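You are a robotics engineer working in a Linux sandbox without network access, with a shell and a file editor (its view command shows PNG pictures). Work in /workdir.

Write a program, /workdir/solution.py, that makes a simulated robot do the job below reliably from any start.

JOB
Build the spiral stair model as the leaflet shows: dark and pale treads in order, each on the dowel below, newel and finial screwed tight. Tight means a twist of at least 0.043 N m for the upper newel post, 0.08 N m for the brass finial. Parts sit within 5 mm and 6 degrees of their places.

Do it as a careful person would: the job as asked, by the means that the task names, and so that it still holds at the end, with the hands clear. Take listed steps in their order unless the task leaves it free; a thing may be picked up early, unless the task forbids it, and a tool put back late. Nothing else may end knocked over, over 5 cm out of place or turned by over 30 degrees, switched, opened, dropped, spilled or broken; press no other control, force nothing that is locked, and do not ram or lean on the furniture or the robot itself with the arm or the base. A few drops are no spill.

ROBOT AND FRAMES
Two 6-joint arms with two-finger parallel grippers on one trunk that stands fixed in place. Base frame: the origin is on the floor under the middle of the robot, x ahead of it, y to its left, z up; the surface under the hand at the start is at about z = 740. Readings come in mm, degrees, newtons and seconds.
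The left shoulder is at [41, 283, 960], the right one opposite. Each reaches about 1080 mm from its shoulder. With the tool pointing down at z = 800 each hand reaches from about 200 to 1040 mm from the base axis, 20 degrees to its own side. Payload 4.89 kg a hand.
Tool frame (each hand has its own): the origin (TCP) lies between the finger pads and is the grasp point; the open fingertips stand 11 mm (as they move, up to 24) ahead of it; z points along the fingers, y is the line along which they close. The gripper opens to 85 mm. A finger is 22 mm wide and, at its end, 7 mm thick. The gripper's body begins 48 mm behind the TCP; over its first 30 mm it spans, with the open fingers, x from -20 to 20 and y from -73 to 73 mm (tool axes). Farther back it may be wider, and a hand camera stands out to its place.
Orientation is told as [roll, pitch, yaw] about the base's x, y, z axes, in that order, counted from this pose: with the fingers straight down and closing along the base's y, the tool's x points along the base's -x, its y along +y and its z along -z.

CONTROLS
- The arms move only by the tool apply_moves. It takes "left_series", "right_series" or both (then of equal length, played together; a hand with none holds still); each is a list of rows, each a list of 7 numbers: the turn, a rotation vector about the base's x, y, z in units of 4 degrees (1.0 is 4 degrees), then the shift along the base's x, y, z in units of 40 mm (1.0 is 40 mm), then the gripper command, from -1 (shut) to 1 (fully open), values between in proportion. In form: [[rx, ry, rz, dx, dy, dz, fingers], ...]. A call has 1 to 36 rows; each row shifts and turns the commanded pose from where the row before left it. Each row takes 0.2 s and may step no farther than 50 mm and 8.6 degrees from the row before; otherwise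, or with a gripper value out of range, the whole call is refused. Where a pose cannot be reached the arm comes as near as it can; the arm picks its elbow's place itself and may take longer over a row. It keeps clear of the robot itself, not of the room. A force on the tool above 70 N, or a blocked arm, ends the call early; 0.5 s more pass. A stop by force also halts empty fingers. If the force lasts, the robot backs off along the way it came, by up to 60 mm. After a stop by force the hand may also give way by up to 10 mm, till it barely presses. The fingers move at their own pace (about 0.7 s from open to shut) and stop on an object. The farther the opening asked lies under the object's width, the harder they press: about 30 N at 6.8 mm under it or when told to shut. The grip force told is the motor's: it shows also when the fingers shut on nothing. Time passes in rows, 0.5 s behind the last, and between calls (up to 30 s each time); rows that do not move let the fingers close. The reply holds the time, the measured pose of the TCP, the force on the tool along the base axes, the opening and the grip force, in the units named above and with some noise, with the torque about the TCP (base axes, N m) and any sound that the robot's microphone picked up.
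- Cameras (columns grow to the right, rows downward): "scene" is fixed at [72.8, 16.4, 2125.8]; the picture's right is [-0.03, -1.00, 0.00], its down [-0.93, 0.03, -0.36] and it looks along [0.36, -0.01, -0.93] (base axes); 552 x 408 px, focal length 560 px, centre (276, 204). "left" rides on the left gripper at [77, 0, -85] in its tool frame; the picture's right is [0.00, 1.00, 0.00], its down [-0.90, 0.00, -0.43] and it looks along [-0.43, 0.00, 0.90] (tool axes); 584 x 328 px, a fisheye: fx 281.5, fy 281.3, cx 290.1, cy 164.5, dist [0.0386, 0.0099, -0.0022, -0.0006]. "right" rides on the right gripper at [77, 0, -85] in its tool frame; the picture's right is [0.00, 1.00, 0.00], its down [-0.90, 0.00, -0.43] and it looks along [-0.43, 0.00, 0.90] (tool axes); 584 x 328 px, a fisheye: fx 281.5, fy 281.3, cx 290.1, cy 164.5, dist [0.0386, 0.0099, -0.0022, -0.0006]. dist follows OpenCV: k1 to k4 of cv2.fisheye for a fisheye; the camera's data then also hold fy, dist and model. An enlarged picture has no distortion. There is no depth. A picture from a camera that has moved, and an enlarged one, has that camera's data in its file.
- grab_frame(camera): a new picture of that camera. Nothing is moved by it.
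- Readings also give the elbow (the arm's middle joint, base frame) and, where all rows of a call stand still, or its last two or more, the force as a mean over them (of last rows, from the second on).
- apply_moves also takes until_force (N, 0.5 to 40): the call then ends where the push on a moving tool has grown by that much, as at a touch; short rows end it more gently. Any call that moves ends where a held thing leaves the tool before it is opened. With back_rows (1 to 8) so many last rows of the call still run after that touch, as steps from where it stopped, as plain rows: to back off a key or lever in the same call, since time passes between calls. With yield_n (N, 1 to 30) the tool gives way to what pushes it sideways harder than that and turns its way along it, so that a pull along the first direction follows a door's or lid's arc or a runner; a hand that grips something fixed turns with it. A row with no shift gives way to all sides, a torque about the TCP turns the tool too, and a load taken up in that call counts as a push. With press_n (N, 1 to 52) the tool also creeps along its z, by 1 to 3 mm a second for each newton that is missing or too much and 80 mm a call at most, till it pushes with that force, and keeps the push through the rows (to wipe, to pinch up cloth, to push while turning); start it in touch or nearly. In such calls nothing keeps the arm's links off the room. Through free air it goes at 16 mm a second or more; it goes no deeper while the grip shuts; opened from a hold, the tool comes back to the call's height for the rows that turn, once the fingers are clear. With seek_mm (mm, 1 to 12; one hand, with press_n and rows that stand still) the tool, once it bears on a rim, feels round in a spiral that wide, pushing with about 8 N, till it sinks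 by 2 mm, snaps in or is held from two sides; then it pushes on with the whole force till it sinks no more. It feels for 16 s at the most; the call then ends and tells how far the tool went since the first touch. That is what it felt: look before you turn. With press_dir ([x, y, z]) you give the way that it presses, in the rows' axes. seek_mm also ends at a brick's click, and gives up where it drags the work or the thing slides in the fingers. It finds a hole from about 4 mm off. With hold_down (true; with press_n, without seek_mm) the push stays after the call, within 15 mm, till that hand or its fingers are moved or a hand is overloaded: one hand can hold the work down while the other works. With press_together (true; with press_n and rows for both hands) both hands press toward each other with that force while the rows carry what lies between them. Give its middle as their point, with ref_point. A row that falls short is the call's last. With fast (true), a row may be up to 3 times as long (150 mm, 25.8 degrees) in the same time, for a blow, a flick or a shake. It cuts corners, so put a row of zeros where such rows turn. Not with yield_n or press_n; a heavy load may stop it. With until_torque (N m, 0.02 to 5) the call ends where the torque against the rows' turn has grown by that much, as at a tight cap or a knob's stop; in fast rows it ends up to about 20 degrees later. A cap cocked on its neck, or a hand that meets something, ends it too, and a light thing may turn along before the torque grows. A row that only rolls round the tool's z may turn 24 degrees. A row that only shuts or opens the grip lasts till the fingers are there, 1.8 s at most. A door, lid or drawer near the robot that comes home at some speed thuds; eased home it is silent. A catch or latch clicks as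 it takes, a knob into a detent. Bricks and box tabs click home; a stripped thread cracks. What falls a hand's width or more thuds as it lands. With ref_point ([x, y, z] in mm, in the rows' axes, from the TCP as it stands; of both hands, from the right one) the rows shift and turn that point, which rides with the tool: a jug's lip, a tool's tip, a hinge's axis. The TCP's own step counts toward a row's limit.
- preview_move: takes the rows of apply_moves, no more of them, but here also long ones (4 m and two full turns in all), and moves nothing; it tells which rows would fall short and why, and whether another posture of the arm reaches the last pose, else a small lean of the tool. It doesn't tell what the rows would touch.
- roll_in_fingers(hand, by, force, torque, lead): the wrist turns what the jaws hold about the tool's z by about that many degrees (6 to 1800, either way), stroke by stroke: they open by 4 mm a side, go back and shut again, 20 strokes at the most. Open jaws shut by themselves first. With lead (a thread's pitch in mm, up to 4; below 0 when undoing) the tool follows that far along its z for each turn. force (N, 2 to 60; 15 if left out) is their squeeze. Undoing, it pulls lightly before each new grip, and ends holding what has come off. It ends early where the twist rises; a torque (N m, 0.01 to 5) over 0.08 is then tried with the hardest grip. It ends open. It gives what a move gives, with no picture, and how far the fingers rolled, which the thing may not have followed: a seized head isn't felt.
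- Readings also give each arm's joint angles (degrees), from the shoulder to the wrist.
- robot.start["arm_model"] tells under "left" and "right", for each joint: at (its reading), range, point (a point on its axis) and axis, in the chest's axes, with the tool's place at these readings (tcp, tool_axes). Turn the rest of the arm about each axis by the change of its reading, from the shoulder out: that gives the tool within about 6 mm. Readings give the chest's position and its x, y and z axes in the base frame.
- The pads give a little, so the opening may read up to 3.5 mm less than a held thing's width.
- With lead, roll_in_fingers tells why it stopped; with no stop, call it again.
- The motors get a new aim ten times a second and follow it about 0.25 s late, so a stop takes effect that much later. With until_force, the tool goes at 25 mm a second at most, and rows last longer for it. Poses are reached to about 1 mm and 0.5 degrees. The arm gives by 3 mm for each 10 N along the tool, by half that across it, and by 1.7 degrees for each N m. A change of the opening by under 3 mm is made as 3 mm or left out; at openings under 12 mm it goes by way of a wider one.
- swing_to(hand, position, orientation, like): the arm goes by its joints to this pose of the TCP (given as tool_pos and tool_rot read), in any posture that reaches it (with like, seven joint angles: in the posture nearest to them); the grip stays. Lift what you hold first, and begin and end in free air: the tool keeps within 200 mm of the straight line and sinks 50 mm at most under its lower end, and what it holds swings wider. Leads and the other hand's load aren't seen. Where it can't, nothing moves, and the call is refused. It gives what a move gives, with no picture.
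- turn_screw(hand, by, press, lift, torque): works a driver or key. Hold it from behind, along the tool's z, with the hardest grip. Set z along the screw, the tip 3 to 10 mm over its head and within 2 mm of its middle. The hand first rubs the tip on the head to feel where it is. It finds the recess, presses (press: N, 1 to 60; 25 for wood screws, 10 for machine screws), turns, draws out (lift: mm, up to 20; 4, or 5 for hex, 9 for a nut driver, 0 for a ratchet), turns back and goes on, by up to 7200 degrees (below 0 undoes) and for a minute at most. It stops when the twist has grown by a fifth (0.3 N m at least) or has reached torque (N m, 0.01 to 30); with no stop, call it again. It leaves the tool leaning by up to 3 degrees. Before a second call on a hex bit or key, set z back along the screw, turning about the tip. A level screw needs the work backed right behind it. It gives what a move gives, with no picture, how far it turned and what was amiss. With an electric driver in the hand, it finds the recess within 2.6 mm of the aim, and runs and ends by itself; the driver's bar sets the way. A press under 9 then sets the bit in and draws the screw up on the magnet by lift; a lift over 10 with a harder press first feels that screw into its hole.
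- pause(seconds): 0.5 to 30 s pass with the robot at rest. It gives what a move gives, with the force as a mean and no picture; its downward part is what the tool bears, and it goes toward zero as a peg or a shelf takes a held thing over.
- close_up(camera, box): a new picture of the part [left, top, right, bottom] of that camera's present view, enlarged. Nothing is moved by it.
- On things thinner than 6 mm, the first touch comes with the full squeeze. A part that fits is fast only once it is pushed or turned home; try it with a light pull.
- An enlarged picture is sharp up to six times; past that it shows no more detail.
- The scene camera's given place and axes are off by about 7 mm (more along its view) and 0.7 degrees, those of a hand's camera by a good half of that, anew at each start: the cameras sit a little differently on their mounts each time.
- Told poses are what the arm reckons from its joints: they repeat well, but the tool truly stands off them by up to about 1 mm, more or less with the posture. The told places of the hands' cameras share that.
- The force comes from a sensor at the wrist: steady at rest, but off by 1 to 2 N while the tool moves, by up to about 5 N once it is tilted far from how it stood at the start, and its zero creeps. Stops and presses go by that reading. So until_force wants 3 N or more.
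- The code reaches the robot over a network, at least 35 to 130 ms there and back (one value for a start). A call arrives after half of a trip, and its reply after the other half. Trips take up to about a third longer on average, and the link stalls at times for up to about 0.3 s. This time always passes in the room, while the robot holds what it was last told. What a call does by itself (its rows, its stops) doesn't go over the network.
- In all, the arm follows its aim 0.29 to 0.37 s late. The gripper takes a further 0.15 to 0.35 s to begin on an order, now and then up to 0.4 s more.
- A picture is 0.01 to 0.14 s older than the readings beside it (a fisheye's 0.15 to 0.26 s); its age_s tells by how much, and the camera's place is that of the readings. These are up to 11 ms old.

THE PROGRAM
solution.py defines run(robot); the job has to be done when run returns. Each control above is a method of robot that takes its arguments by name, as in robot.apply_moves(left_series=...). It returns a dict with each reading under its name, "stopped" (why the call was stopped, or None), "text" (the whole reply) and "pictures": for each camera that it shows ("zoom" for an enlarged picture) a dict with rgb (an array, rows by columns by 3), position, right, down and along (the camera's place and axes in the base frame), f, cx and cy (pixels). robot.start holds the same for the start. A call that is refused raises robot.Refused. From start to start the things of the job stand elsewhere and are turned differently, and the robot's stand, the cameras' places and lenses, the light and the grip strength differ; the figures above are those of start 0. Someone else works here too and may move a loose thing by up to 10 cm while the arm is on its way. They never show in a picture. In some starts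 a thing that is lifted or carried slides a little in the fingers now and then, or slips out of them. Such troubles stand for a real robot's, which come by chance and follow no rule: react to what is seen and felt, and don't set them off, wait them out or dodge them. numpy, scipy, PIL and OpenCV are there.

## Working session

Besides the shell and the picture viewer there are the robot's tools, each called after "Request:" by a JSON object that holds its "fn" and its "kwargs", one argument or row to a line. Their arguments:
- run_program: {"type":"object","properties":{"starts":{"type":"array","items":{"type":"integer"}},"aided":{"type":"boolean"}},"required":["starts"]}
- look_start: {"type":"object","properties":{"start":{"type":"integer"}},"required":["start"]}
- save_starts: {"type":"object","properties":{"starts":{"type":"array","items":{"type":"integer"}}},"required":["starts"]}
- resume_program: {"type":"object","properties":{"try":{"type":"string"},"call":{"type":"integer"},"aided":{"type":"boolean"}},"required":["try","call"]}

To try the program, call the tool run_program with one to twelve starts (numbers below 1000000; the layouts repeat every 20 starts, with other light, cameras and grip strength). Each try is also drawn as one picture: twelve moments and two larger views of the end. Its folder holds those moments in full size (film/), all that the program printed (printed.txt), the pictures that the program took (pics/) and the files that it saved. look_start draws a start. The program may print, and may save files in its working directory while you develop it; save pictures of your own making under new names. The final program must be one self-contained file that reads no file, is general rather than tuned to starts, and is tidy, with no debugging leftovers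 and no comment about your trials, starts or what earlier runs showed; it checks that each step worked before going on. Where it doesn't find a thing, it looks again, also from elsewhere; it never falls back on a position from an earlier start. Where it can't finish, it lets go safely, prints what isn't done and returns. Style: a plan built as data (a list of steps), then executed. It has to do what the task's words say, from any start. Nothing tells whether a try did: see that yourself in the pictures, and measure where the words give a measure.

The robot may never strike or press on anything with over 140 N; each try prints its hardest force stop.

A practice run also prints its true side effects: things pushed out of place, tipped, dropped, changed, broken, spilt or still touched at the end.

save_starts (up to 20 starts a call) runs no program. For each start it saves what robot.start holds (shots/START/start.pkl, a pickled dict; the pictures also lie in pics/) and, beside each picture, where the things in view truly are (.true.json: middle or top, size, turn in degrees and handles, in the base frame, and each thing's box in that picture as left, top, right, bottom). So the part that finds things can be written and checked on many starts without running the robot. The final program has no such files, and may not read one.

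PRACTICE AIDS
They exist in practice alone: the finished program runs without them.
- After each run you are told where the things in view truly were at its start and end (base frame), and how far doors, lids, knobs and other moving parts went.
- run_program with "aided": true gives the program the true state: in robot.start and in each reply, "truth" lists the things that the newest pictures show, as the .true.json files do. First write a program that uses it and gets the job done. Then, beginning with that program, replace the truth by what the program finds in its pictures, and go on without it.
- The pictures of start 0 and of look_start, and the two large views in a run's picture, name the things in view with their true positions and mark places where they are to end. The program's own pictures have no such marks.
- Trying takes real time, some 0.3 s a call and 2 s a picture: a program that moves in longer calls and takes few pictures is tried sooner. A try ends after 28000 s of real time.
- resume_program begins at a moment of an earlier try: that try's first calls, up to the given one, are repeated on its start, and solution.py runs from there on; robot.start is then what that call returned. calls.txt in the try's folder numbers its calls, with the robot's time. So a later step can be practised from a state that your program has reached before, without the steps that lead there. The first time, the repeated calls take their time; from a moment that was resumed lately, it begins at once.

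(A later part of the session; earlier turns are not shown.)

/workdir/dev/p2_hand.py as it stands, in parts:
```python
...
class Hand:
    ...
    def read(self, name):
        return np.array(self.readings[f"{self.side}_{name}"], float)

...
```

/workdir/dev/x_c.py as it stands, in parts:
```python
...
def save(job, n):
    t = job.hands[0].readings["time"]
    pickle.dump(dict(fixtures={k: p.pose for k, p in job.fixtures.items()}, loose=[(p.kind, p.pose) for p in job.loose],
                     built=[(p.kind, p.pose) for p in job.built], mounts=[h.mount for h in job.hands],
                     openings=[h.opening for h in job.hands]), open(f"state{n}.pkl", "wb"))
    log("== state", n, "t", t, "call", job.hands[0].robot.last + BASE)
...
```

View /workdir/dev/end032b.png

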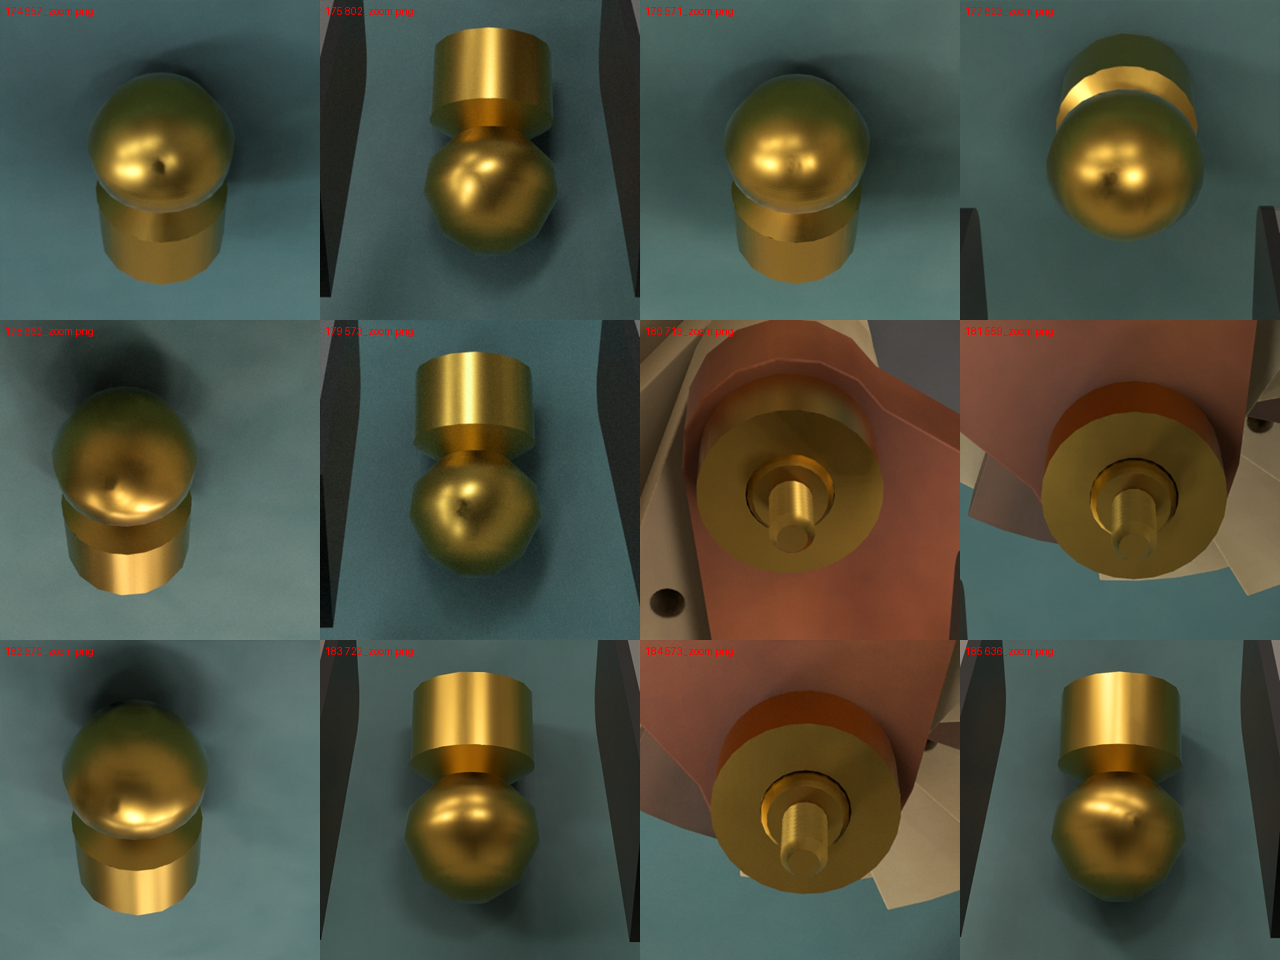

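```bash
cd /workdir; python3 - <<'E'
import glob,re
from PIL import Image, ImageDraw
ims=[]
for s in range(174,186):
    calls=open(f'runs/032_start{s}/calls.txt').read().splitlines()
    last=max(i for i,l in enumerate(calls) if 'roll_in_fingers' in l)
    n=sum('close_up' in l for l in calls[last:])
    z=sorted(glob.glob(f'runs/032_start{s}/pics/*_zoom.png'))[-n]
    im=Image.open(z).convert('RGB').resize((320,320))
    ImageDraw.Draw(im).text((5,5),str(s)+' '+z.split('/')[-1],fill=(255,0,0))
    ims.append(im)
    rolls=[i for i,l in enumerate(calls) if 'roll_in_fingers' in l]
    print(s,len(rolls),calls[-1])
M=Image.new('RGB',(1280,960))
for i,im in enumerate(ims): M.paste(im,((i%4)*320,(i//4)*320))
M.save('dev/end032c.png')
E
```

```text
174 12 672 1727.7 s apply_moves
175 12 814 1920.0 s apply_moves
176 12 586 1536.2 s apply_moves
177 12 619 1556.1 s apply_moves
178 12 670 1729.6 s apply_moves
179 12 592 1532.1 s apply_moves
180 12 730 1765.6 s apply_moves
181 12 576 1462.8 s apply_moves
182 12 576 1489.0 s apply_moves
183 12 729 1711.4 s apply_moves
184 12 588 1519.2 s apply_moves
185 12 651 1649.8 s apply_moves
```

View /workdir/dev/end032c.png

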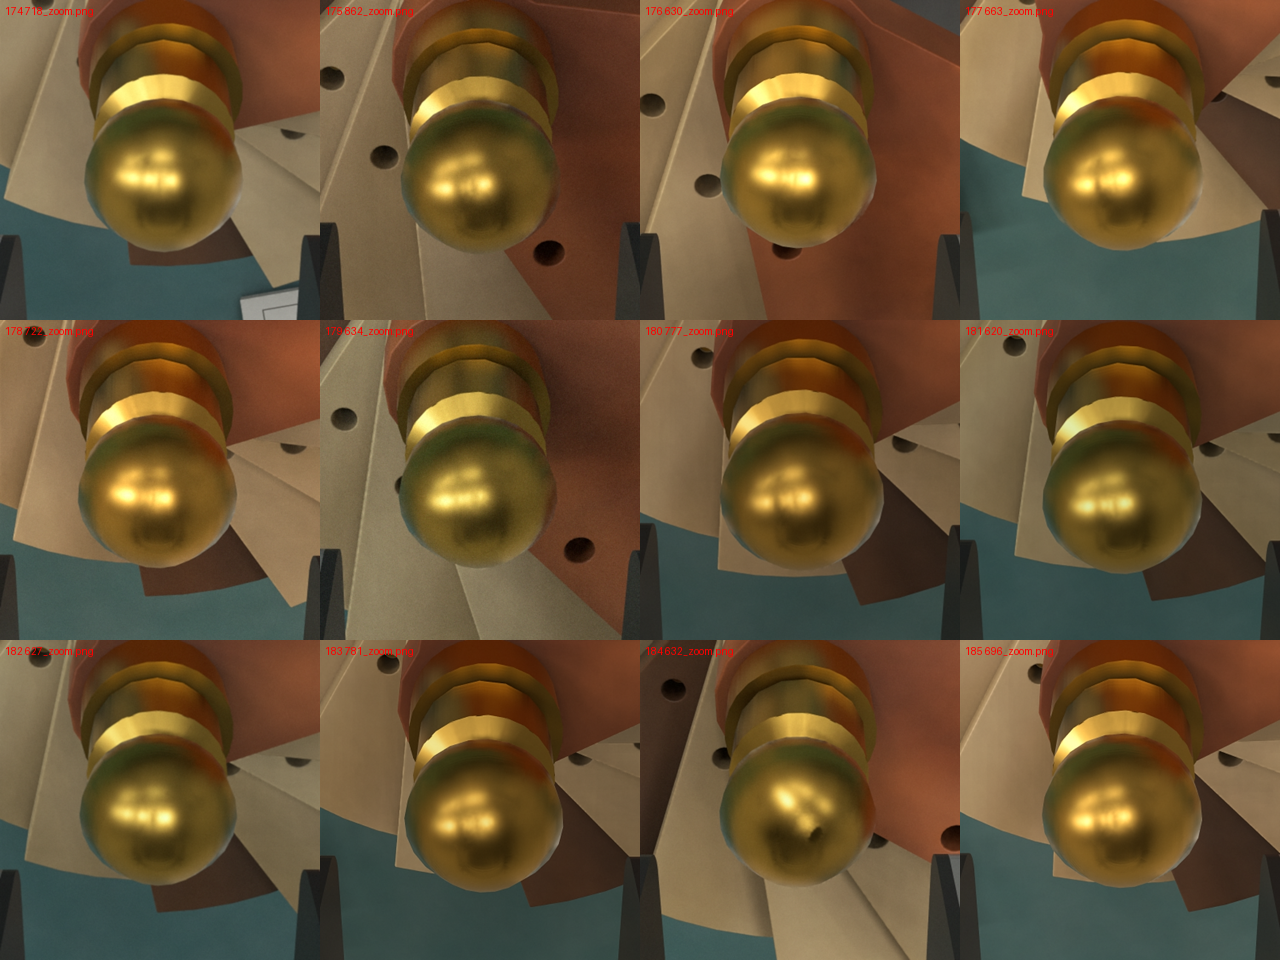

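Request:
{"fn": "run_program", "kwargs": {
  "starts": [186,187,188,189,190,191,192,193],
  "aided": false
}}

```text
start 186: the program ran to its end; ended at 1794 s after 694 calls; force stops 0; side effects: none; picture: runs/033_start186/film.png
truly, at the start (base frame, mm): stair model plinth middle [651.0, 101.0, 810.0], turned -93.0 degrees; dark stair tread middle [665.0, 429.0, 751.0], turned -100.0 degrees; pale stair tread middle [665.0, 292.0, 751.0], turned -163.0 degrees; pale stair tread middle [660.0, -81.0, 751.0], turned -92.0 degrees; pale stair tread middle [874.0, 67.0, 751.0], turned 1.0 degrees; dark stair tread middle [811.0, -254.0, 751.0], turned 144.0 degrees; pale stair tread middle [767.0, 505.0, 751.0], turned -135.0 degrees; pale stair tread middle [487.0, -5.0, 751.0], turned 87.0 degrees; pale stair tread middle [438.0, 240.0, 751.0], turned -72.0 degrees; dark stair tread middle [587.0, -98.0, 751.0], turned -91.0 degrees; pale stair tread middle [941.0, -119.0, 751.0], turned 169.0 degrees; pale stair tread middle [522.0, 431.0, 751.0], turned -152.0 degrees; pale stair tread middle [619.0, -354.0, 751.0], turned 44.0 degrees; stair landing middle [797.0, 306.0, 769.0], turned 91.0 degrees; brass collar middle [716.0, -57.0, 746.0], turned 16.0 degrees; upper newel post middle [820.0, -50.0, 807.0], turned -90.0 degrees
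truly, at the end (base frame, mm): stair model plinth middle [651.0, 101.0, 810.0], turned -93.0 degrees; dark stair tread middle [653.0, 63.0, 839.0], turned -86.0 degrees; pale stair tread middle [624.0, 74.0, 807.0], turned -135.0 degrees; pale stair tread middle [615.0, 87.0, 791.0], turned -159.0 degrees; pale stair tread middle [638.0, 66.0, 823.0], turned -110.0 degrees; dark stair tread middle [688.0, 107.0, 902.0], turned 9.0 degrees; pale stair tread middle [687.0, 91.0, 886.0], turned -15.0 degrees; pale stair tread middle [668.0, 67.0, 855.0], turned -63.0 degrees; pale stair tread middle [680.0, 77.0, 871.0], turned -39.0 degrees; dark stair tread middle [613.0, 103.0, 775.0], turned 176.0 degrees; pale stair tread middle [657.0, 139.0, 950.0], turned 80.0 degrees; pale stair tread middle [683.0, 122.0, 918.0], turned 32.0 degrees; pale stair tread middle [672.0, 133.0, 934.0], turned 56.0 degrees; stair landing middle [627.0, 147.0, 983.0], turned 105.0 degrees; brass collar middle [651.0, 101.0, 978.0], turned -115.0 degrees; upper newel post middle [651.0, 101.0, 934.0], turned -86.0 degrees
the pale part is not where it was; looking again
the pale part is not where it was; looking again
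the collar part slipped out; looking again
The stair is built and screwed tight.

start 187: the program ran to its end; ended at 1545 s after 610 calls; force stops 0; side effects: none; picture: runs/033_start187/film.png
truly, at the start (base frame, mm): stair model plinth middle [750.0, -108.0, 810.0], turned 6.0 degrees; dark stair tread middle [692.0, 258.0, 751.0], turned 74.0 degrees; pale stair tread middle [558.0, 47.0, 751.0], turned 174.0 degrees; pale stair tread middle [493.0, -398.0, 751.0], turned -80.0 degrees; pale stair tread middle [784.0, 89.0, 751.0], turned 92.0 degrees; dark stair tread middle [574.0, -347.0, 751.0], turned -85.0 degrees; pale stair tread middle [820.0, 297.0, 751.0], turned -32.0 degrees; pale stair tread middle [1011.0, -449.0, 751.0], turned 149.0 degrees; pale stair tread middle [684.0, 72.0, 751.0], turned -68.0 degrees; dark stair tread middle [580.0, -168.0, 751.0], turned -51.0 degrees; pale stair tread middle [818.0, -386.0, 751.0], turned -97.0 degrees; pale stair tread middle [490.0, 171.0, 751.0], turned -102.0 degrees; pale stair tread middle [726.0, -319.0, 751.0], turned 96.0 degrees; stair landing middle [866.0, 98.0, 769.0], turned 94.0 degrees; brass collar middle [604.0, -557.0, 746.0], turned -171.0 degrees; upper newel post middle [870.0, -250.0, 807.0], turned -90.0 degrees
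truly, at the end (base frame, mm): stair model plinth middle [750.0, -108.0, 810.0], turned 5.0 degrees; dark stair tread middle [739.0, -72.0, 902.0], turned 107.0 degrees; pale stair tread middle [781.0, -86.0, 855.0], turned 36.0 degrees; pale stair tread middle [725.0, -79.0, 918.0], turned 131.0 degrees; pale stair tread middle [781.0, -130.0, 807.0], turned -35.0 degrees; dark stair tread middle [787.0, -100.0, 839.0], turned 13.0 degrees; pale stair tread middle [712.0, -107.0, 950.0], turned 179.0 degrees; pale stair tread middle [716.0, -92.0, 934.0], turned 155.0 degrees; pale stair tread middle [769.0, -141.0, 791.0], turned -60.0 degrees; dark stair tread middle [754.0, -146.0, 775.0], turned -85.0 degrees; pale stair tread middle [769.0, -75.0, 871.0], turned 60.0 degrees; pale stair tread middle [754.0, -70.0, 886.0], turned 84.0 degrees; pale stair tread middle [787.0, -116.0, 823.0], turned -11.0 degrees; stair landing middle [708.0, -137.0, 983.0], turned -157.0 degrees; brass collar middle [750.0, -108.0, 978.0], turned 80.0 degrees; upper newel post middle [750.0, -108.0, 934.0], turned -86.0 degrees
the dark part is not where it was; looking again
The stair is built and screwed tight.

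start 188: the program ran to its end; ended at 1696 s after 667 calls; force stops 0; side effects: none; picture: runs/033_start188/film.png
truly, at the start (base frame, mm): stair model plinth middle [552.0, 9.0, 810.0], turned 177.0 degrees; dark stair tread middle [342.0, 290.0, 751.0], turned 93.0 degrees; pale stair tread middle [706.0, 203.0, 751.0], turned 29.0 degrees; pale stair tread middle [851.0, -80.0, 751.0], turned -91.0 degrees; pale stair tread middle [760.0, 350.0, 751.0], turned 88.0 degrees; dark stair tread middle [356.0, -297.0, 751.0], turned 133.0 degrees; pale stair tread middle [695.0, 358.0, 751.0], turned 96.0 degrees; pale stair tread middle [703.0, -258.0, 751.0], turned 99.0 degrees; pale stair tread middle [536.0, 217.0, 751.0], turned 59.0 degrees; dark stair tread middle [478.0, -198.0, 751.0], turned -96.0 degrees; pale stair tread middle [540.0, -367.0, 751.0], turned -129.0 degrees; pale stair tread middle [531.0, 391.0, 751.0], turned -51.0 degrees; pale stair tread middle [871.0, -370.0, 751.0], turned 76.0 degrees; stair landing middle [753.0, -16.0, 769.0], turned -111.0 degrees; brass collar middle [766.0, -271.0, 746.0], turned -144.0 degrees; upper newel post middle [770.0, -150.0, 807.0], turned -90.0 degrees
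truly, at the end (base frame, mm): stair model plinth middle [552.0, 9.0, 810.0], turned 177.0 degrees; dark stair tread middle [514.0, 5.0, 839.0], turned -175.0 degrees; pale stair tread middle [525.0, 35.0, 807.0], turned 136.0 degrees; pale stair tread middle [519.0, -10.0, 855.0], turned -151.0 degrees; pale stair tread middle [585.0, -11.0, 934.0], turned -32.0 degrees; dark stair tread middle [559.0, -29.0, 902.0], turned -79.0 degrees; pale stair tread middle [544.0, -28.0, 886.0], turned -103.0 degrees; pale stair tread middle [516.0, 21.0, 823.0], turned 161.0 degrees; pale stair tread middle [538.0, 44.0, 791.0], turned 112.0 degrees; dark stair tread middle [554.0, 47.0, 775.0], turned 87.0 degrees; pale stair tread middle [574.0, -23.0, 918.0], turned -55.0 degrees; pale stair tread middle [530.0, -22.0, 871.0], turned -127.0 degrees; pale stair tread middle [590.0, 4.0, 950.0], turned -8.0 degrees; stair landing middle [598.0, 33.0, 983.0], turned 17.0 degrees; brass collar middle [553.0, 9.0, 978.0], turned 127.0 degrees; upper newel post middle [552.0, 9.0, 934.0], turned -87.0 degrees
the pale part slipped out; looking again
the dark part is not where it was; looking again
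The stair is built and screwed tight.

start 189: the program ran to its end; ended at 1452 s after 555 calls; force stops 0; side effects: none; picture: runs/033_start189/film.png
truly, at the start (base frame, mm): stair model plinth middle [600.0, 9.0, 810.0], turned -87.0 degrees; dark stair tread middle [465.0, 303.0, 751.0], turned 110.0 degrees; pale stair tread middle [608.0, 395.0, 751.0], turned -141.0 degrees; pale stair tread middle [396.0, -32.0, 751.0], turned -70.0 degrees; pale stair tread middle [690.0, 183.0, 751.0], turned 90.0 degrees; dark stair tread middle [488.0, -415.0, 751.0], turned -158.0 degrees; pale stair tread middle [752.0, 364.0, 751.0], turned -132.0 degrees; pale stair tread middle [667.0, -391.0, 751.0], turned 86.0 degrees; pale stair tread middle [615.0, 181.0, 751.0], turned 82.0 degrees; dark stair tread middle [666.0, -189.0, 751.0], turned 69.0 degrees; pale stair tread middle [371.0, 107.0, 751.0], turned 122.0 degrees; pale stair tread middle [621.0, 300.0, 751.0], turned -4.0 degrees; pale stair tread middle [775.0, -326.0, 751.0], turned -12.0 degrees; stair landing middle [762.0, 182.0, 769.0], turned 90.0 degrees; brass collar middle [794.0, 46.0, 746.0], turned 22.0 degrees; upper newel post middle [770.0, -150.0, 807.0], turned -90.0 degrees
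truly, at the end (base frame, mm): stair model plinth middle [600.0, 9.0, 810.0], turned -87.0 degrees; dark stair tread middle [606.0, -29.0, 839.0], turned -80.0 degrees; pale stair tread middle [618.0, 42.0, 934.0], turned 62.0 degrees; pale stair tread middle [590.0, -28.0, 823.0], turned -104.0 degrees; pale stair tread middle [576.0, -21.0, 807.0], turned -128.0 degrees; dark stair tread middle [637.0, 18.0, 902.0], turned 15.0 degrees; pale stair tread middle [630.0, 32.0, 918.0], turned 38.0 degrees; pale stair tread middle [602.0, 47.0, 950.0], turned 86.0 degrees; pale stair tread middle [566.0, -9.0, 791.0], turned -152.0 degrees; dark stair tread middle [562.0, 6.0, 775.0], turned -177.0 degrees; pale stair tread middle [621.0, -23.0, 855.0], turned -56.0 degrees; pale stair tread middle [632.0, -12.0, 871.0], turned -33.0 degrees; pale stair tread middle [637.0, 3.0, 886.0], turned -9.0 degrees; stair landing middle [572.0, 52.0, 983.0], turned 110.0 degrees; brass collar middle [600.0, 9.0, 978.0], turned -52.0 degrees; upper newel post middle [600.0, 9.0, 934.0], turned -88.0 degrees
The stair is built and screwed tight.

start 190: the program ran to its end; ended at 1534 s after 607 calls; force stops 0; side effects: none; picture: runs/033_start190/film.png
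truly, at the start (base frame, mm): stair model plinth middle [582.0, -54.0, 810.0], turned -95.0 degrees; dark stair tread middle [586.0, 343.0, 751.0], turned -91.0 degrees; pale stair tread middle [618.0, 170.0, 751.0], turned -89.0 degrees; pale stair tread middle [797.0, -132.0, 751.0], turned -37.0 degrees; pale stair tread middle [419.0, 141.0, 751.0], turned -90.0 degrees; dark stair tread middle [532.0, -273.0, 751.0], turned -92.0 degrees; pale stair tread middle [740.0, 233.0, 751.0], turned -11.0 degrees; pale stair tread middle [653.0, -230.0, 751.0], turned -47.0 degrees; pale stair tread middle [687.0, 343.0, 751.0], turned 3.0 degrees; dark stair tread middle [434.0, -266.0, 751.0], turned 66.0 degrees; pale stair tread middle [911.0, -332.0, 751.0], turned 94.0 degrees; pale stair tread middle [448.0, 325.0, 751.0], turned -27.0 degrees; pale stair tread middle [654.0, -416.0, 751.0], turned -76.0 degrees; stair landing middle [759.0, 99.0, 769.0], turned 102.0 degrees; brass collar middle [555.0, -493.0, 746.0], turned 101.0 degrees; upper newel post middle [770.0, -200.0, 807.0], turned -90.0 degrees
truly, at the end (base frame, mm): stair model plinth middle [582.0, -54.0, 810.0], turned -95.0 degrees; dark stair tread middle [620.0, -49.0, 902.0], turned 8.0 degrees; pale stair tread middle [555.0, -81.0, 807.0], turned -136.0 degrees; pale stair tread middle [568.0, -90.0, 823.0], turned -111.0 degrees; pale stair tread middle [599.0, -88.0, 855.0], turned -63.0 degrees; dark stair tread middle [545.0, -51.0, 775.0], turned 175.0 degrees; pale stair tread middle [611.0, -78.0, 870.0], turned -40.0 degrees; pale stair tread middle [547.0, -67.0, 791.0], turned -160.0 degrees; pale stair tread middle [604.0, -22.0, 934.0], turned 56.0 degrees; dark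 stair tread middle [584.0, -92.0, 839.0], turned -87.0 degrees; pale stair tread middle [589.0, -16.0, 950.0], turned 80.0 degrees; pale stair tread middle [615.0, -34.0, 918.0], turned 32.0 degrees; pale stair tread middle [619.0, -64.0, 886.0], turned -16.0 degrees; stair landing middle [559.0, -8.0, 983.0], turned 104.0 degrees; brass collar middle [582.0, -54.0, 978.0], turned 11.0 degrees; upper newel post middle [582.0, -54.0, 934.0], turned -88.0 degrees
the finial part slipped out; looking again
The stair is built and screwed tight.

start 191: the program ran to its end; ended at 1512 s after 569 calls; force stops 0; side effects: none; picture: runs/033_start191/film.png
truly, at the start (base frame, mm): stair model plinth middle [614.0, 59.0, 810.0], turned -87.0 degrees; dark stair tread middle [547.0, 331.0, 751.0], turned 95.0 degrees; pale stair tread middle [423.0, 360.0, 751.0], turned -47.0 degrees; pale stair tread middle [775.0, -197.0, 751.0], turned 79.0 degrees; pale stair tread middle [684.0, 234.0, 751.0], turned 76.0 degrees; dark stair tread middle [636.0, -160.0, 751.0], turned 160.0 degrees; pale stair tread middle [666.0, 418.0, 751.0], turned 165.0 degrees; pale stair tread middle [631.0, -268.0, 751.0], turned -89.0 degrees; pale stair tread middle [608.0, 252.0, 751.0], turned 90.0 degrees; dark stair tread middle [422.0, -47.0, 751.0], turned -173.0 degrees; pale stair tread middle [860.0, -65.0, 751.0], turned -100.0 degrees; pale stair tread middle [434.0, 241.0, 751.0], turned -175.0 degrees; pale stair tread middle [548.0, -306.0, 751.0], turned 102.0 degrees; stair landing middle [764.0, 240.0, 769.0], turned 89.0 degrees; brass collar middle [959.0, -240.0, 746.0], turned -180.0 degrees; upper newel post middle [770.0, -100.0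, 807.0], turned -90.0 degrees
truly, at the end (base frame, mm): stair model plinth middle [614.0, 59.0, 810.0], turned -87.0 degrees; dark stair tread middle [650.0, 68.0, 902.0], turned 15.0 degrees; pale stair tread middle [643.0, 82.0, 918.0], turned 39.0 degrees; pale stair tread middle [646.0, 38.0, 870.0], turned -32.0 degrees; pale stair tread middle [580.0, 41.0, 791.0], turned -152.0 degrees; dark stair tread middle [576.0, 57.0, 775.0], turned -177.0 degrees; pale stair tread middle [631.0, 92.0, 934.0], turned 62.0 degrees; pale stair tread middle [651.0, 53.0, 886.0], turned -9.0 degrees; pale stair tread middle [590.0, 28.0, 807.0], turned -128.0 degrees; dark stair tread middle [620.0, 21.0, 839.0], turned -80.0 degrees; pale stair tread middle [635.0, 27.0, 855.0], turned -56.0 degrees; pale stair tread middle [604.0, 21.0, 823.0], turned -104.0 degrees; pale stair tread middle [616.0, 97.0, 950.0], turned 87.0 degrees; stair landing middle [586.0, 102.0, 983.0], turned 110.0 degrees; brass collar middle [614.0, 59.0, 978.0], turned -1.0 degrees; upper newel post middle [614.0, 59.0, 934.0], turned -87.0 degrees
The stair is built and screwed tight.

start 192: the program ran to its end; ended at 2200 s after 946 calls; force stops 0; side effects: none; picture: runs/033_start192/film.png
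truly, at the start (base frame, mm): stair model plinth middle [622.0, -115.0, 810.0], turned -90.0 degrees; dark stair tread middle [626.0, 227.0, 751.0], turned 92.0 degrees; pale stair tread middle [460.0, -1.0, 751.0], turned -99.0 degrees; pale stair tread middle [589.0, -329.0, 751.0], turned -41.0 degrees; pale stair tread middle [798.0, -109.0, 751.0], turned -9.0 degrees; dark stair tread middle [456.0, -387.0, 751.0], turned -92.0 degrees; pale stair tread middle [720.0, 268.0, 751.0], turned -49.0 degrees; pale stair tread middle [658.0, -475.0, 751.0], turned -67.0 degrees; pale stair tread middle [608.0, 43.0, 751.0], turned -177.0 degrees; dark stair tread middle [428.0, -145.0, 751.0], turned -86.0 degrees; pale stair tread middle [760.0, -452.0, 751.0], turned -88.0 degrees; pale stair tread middle [526.0, 269.0, 751.0], turned 117.0 degrees; pale stair tread middle [923.0, -179.0, 751.0], turned 84.0 degrees; stair landing middle [745.0, 91.0, 769.0], turned 93.0 degrees; brass collar middle [538.0, -417.0, 746.0], turned -100.0 degrees; upper newel post middle [770.0, -250.0, 807.0], turned -90.0 degrees
truly, at the end (base frame, mm): stair model plinth middle [622.0, -115.0, 810.0], turned -90.0 degrees; dark stair tread middle [659.0, -107.0, 902.0], turned 13.0 degrees; pale stair tread middle [597.0, -144.0, 807.0], turned -131.0 degrees; pale stair tread middle [642.0, -147.0, 855.0], turned -58.0 degrees; pale stair tread middle [588.0, -131.0, 791.0], turned -156.0 degrees; dark stair tread middle [627.0, -153.0, 839.0], turned -83.0 degrees; pale stair tread middle [641.0, -82.0, 934.0], turned 61.0 degrees; pale stair tread middle [653.0, -92.0, 918.0], turned 36.0 degrees; pale stair tread middle [611.0, -151.0, 823.0], turned -107.0 degrees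; dark stair tread middle [584.0, -115.0, 775.0], turned 180.0 degrees; pale stair tread middle [659.0, -122.0, 886.0], turned -11.0 degrees; pale stair tread middle [626.0, -77.0, 950.0], turned 85.0 degrees; pale stair tread middle [653.0, -137.0, 871.0], turned -35.0 degrees; stair landing middle [595.0, -71.0, 983.0], turned 109.0 degrees; brass collar middle [622.0, -115.0, 978.0], turned 77.0 degrees; upper newel post middle [622.0, -115.0, 934.0], turned -93.0 degrees
the pale part is not where it was; looking again
the finial part slipped out; looking again
the right hand has no clear way; looking again
the finial part slipped out; looking again
the finial part slipped out; looking again
the finial part slipped out; looking again
The stair is built and screwed tight.

start 193: the program ran to its end; ended at 1558 s after 617 calls; force stops 0; side effects: none; picture: runs/033_start193/film.png
truly, at the start (base frame, mm): stair model plinth middle [573.0, -3.0, 810.0], turned 95.0 degrees; dark stair tread middle [455.0, 188.0, 751.0], turned 85.0 degrees; pale stair tread middle [593.0, 172.0, 751.0], turned 86.0 degrees; pale stair tread middle [738.0, -222.0, 751.0], turned -94.0 degrees; pale stair tread middle [734.0, -22.0, 751.0], turned 86.0 degrees; dark stair tread middle [581.0, -423.0, 751.0], turned 106.0 degrees; pale stair tread middle [738.0, 435.0, 751.0], turned 108.0 degrees; pale stair tread middle [811.0, 27.0, 751.0], turned -77.0 degrees; pale stair tread middle [726.0, 120.0, 751.0], turned 98.0 degrees; dark stair tread middle [589.0, -195.0, 751.0], turned 120.0 degrees; pale stair tread middle [903.0, -331.0, 751.0], turned -73.0 degrees; pale stair tread middle [532.0, 362.0, 751.0], turned 84.0 degrees; pale stair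 tread middle [630.0, -300.0, 751.0], turned 4.0 degrees; stair landing middle [777.0, 266.0, 769.0], turned 103.0 degrees; brass collar middle [739.0, -398.0, 746.0], turned 16.0 degrees; upper newel post middle [820.0, -150.0, 807.0], turned -90.0 degrees
truly, at the end (base frame, mm): stair model plinth middle [573.0, -3.0, 810.0], turned 95.0 degrees; dark stair tread middle [564.0, 34.0, 839.0], turned 103.0 degrees; pale stair tread middle [595.0, 28.0, 807.0], turned 54.0 degrees; pale stair tread middle [540.0, 16.0, 870.0], turned 150.0 degrees; pale stair tread middle [606.0, 16.0, 791.0], turned 30.0 degrees; dark stair tread middle [536.0, -15.0, 902.0], turned -162.0 degrees; pale stair tread middle [572.0, -41.0, 950.0], turned -91.0 degrees; pale stair tread middle [550.0, 27.0, 855.0], turned 127.0 degrees; pale stair tread middle [580.0, 34.0, 823.0], turned 79.0 degrees; dark stair tread middle [611.0, 0.0, 775.0], turned 5.0 degrees; pale stair tread middle [557.0, -38.0, 934.0], turned -115.0 degrees; pale stair tread middle [544.0, -28.0, 918.0], turned -139.0 degrees; pale stair tread middle [535.0, 1.0, 886.0], turned 174.0 degrees; stair landing middle [602.0, -45.0, 983.0], turned -68.0 degrees; brass collar middle [573.0, -3.0, 978.0], turned -171.0 degrees; upper newel post middle [573.0, -3.0, 934.0], turned -88.0 degrees
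the dark part is not where it was; looking again
The stair is built and screwed tight.
```

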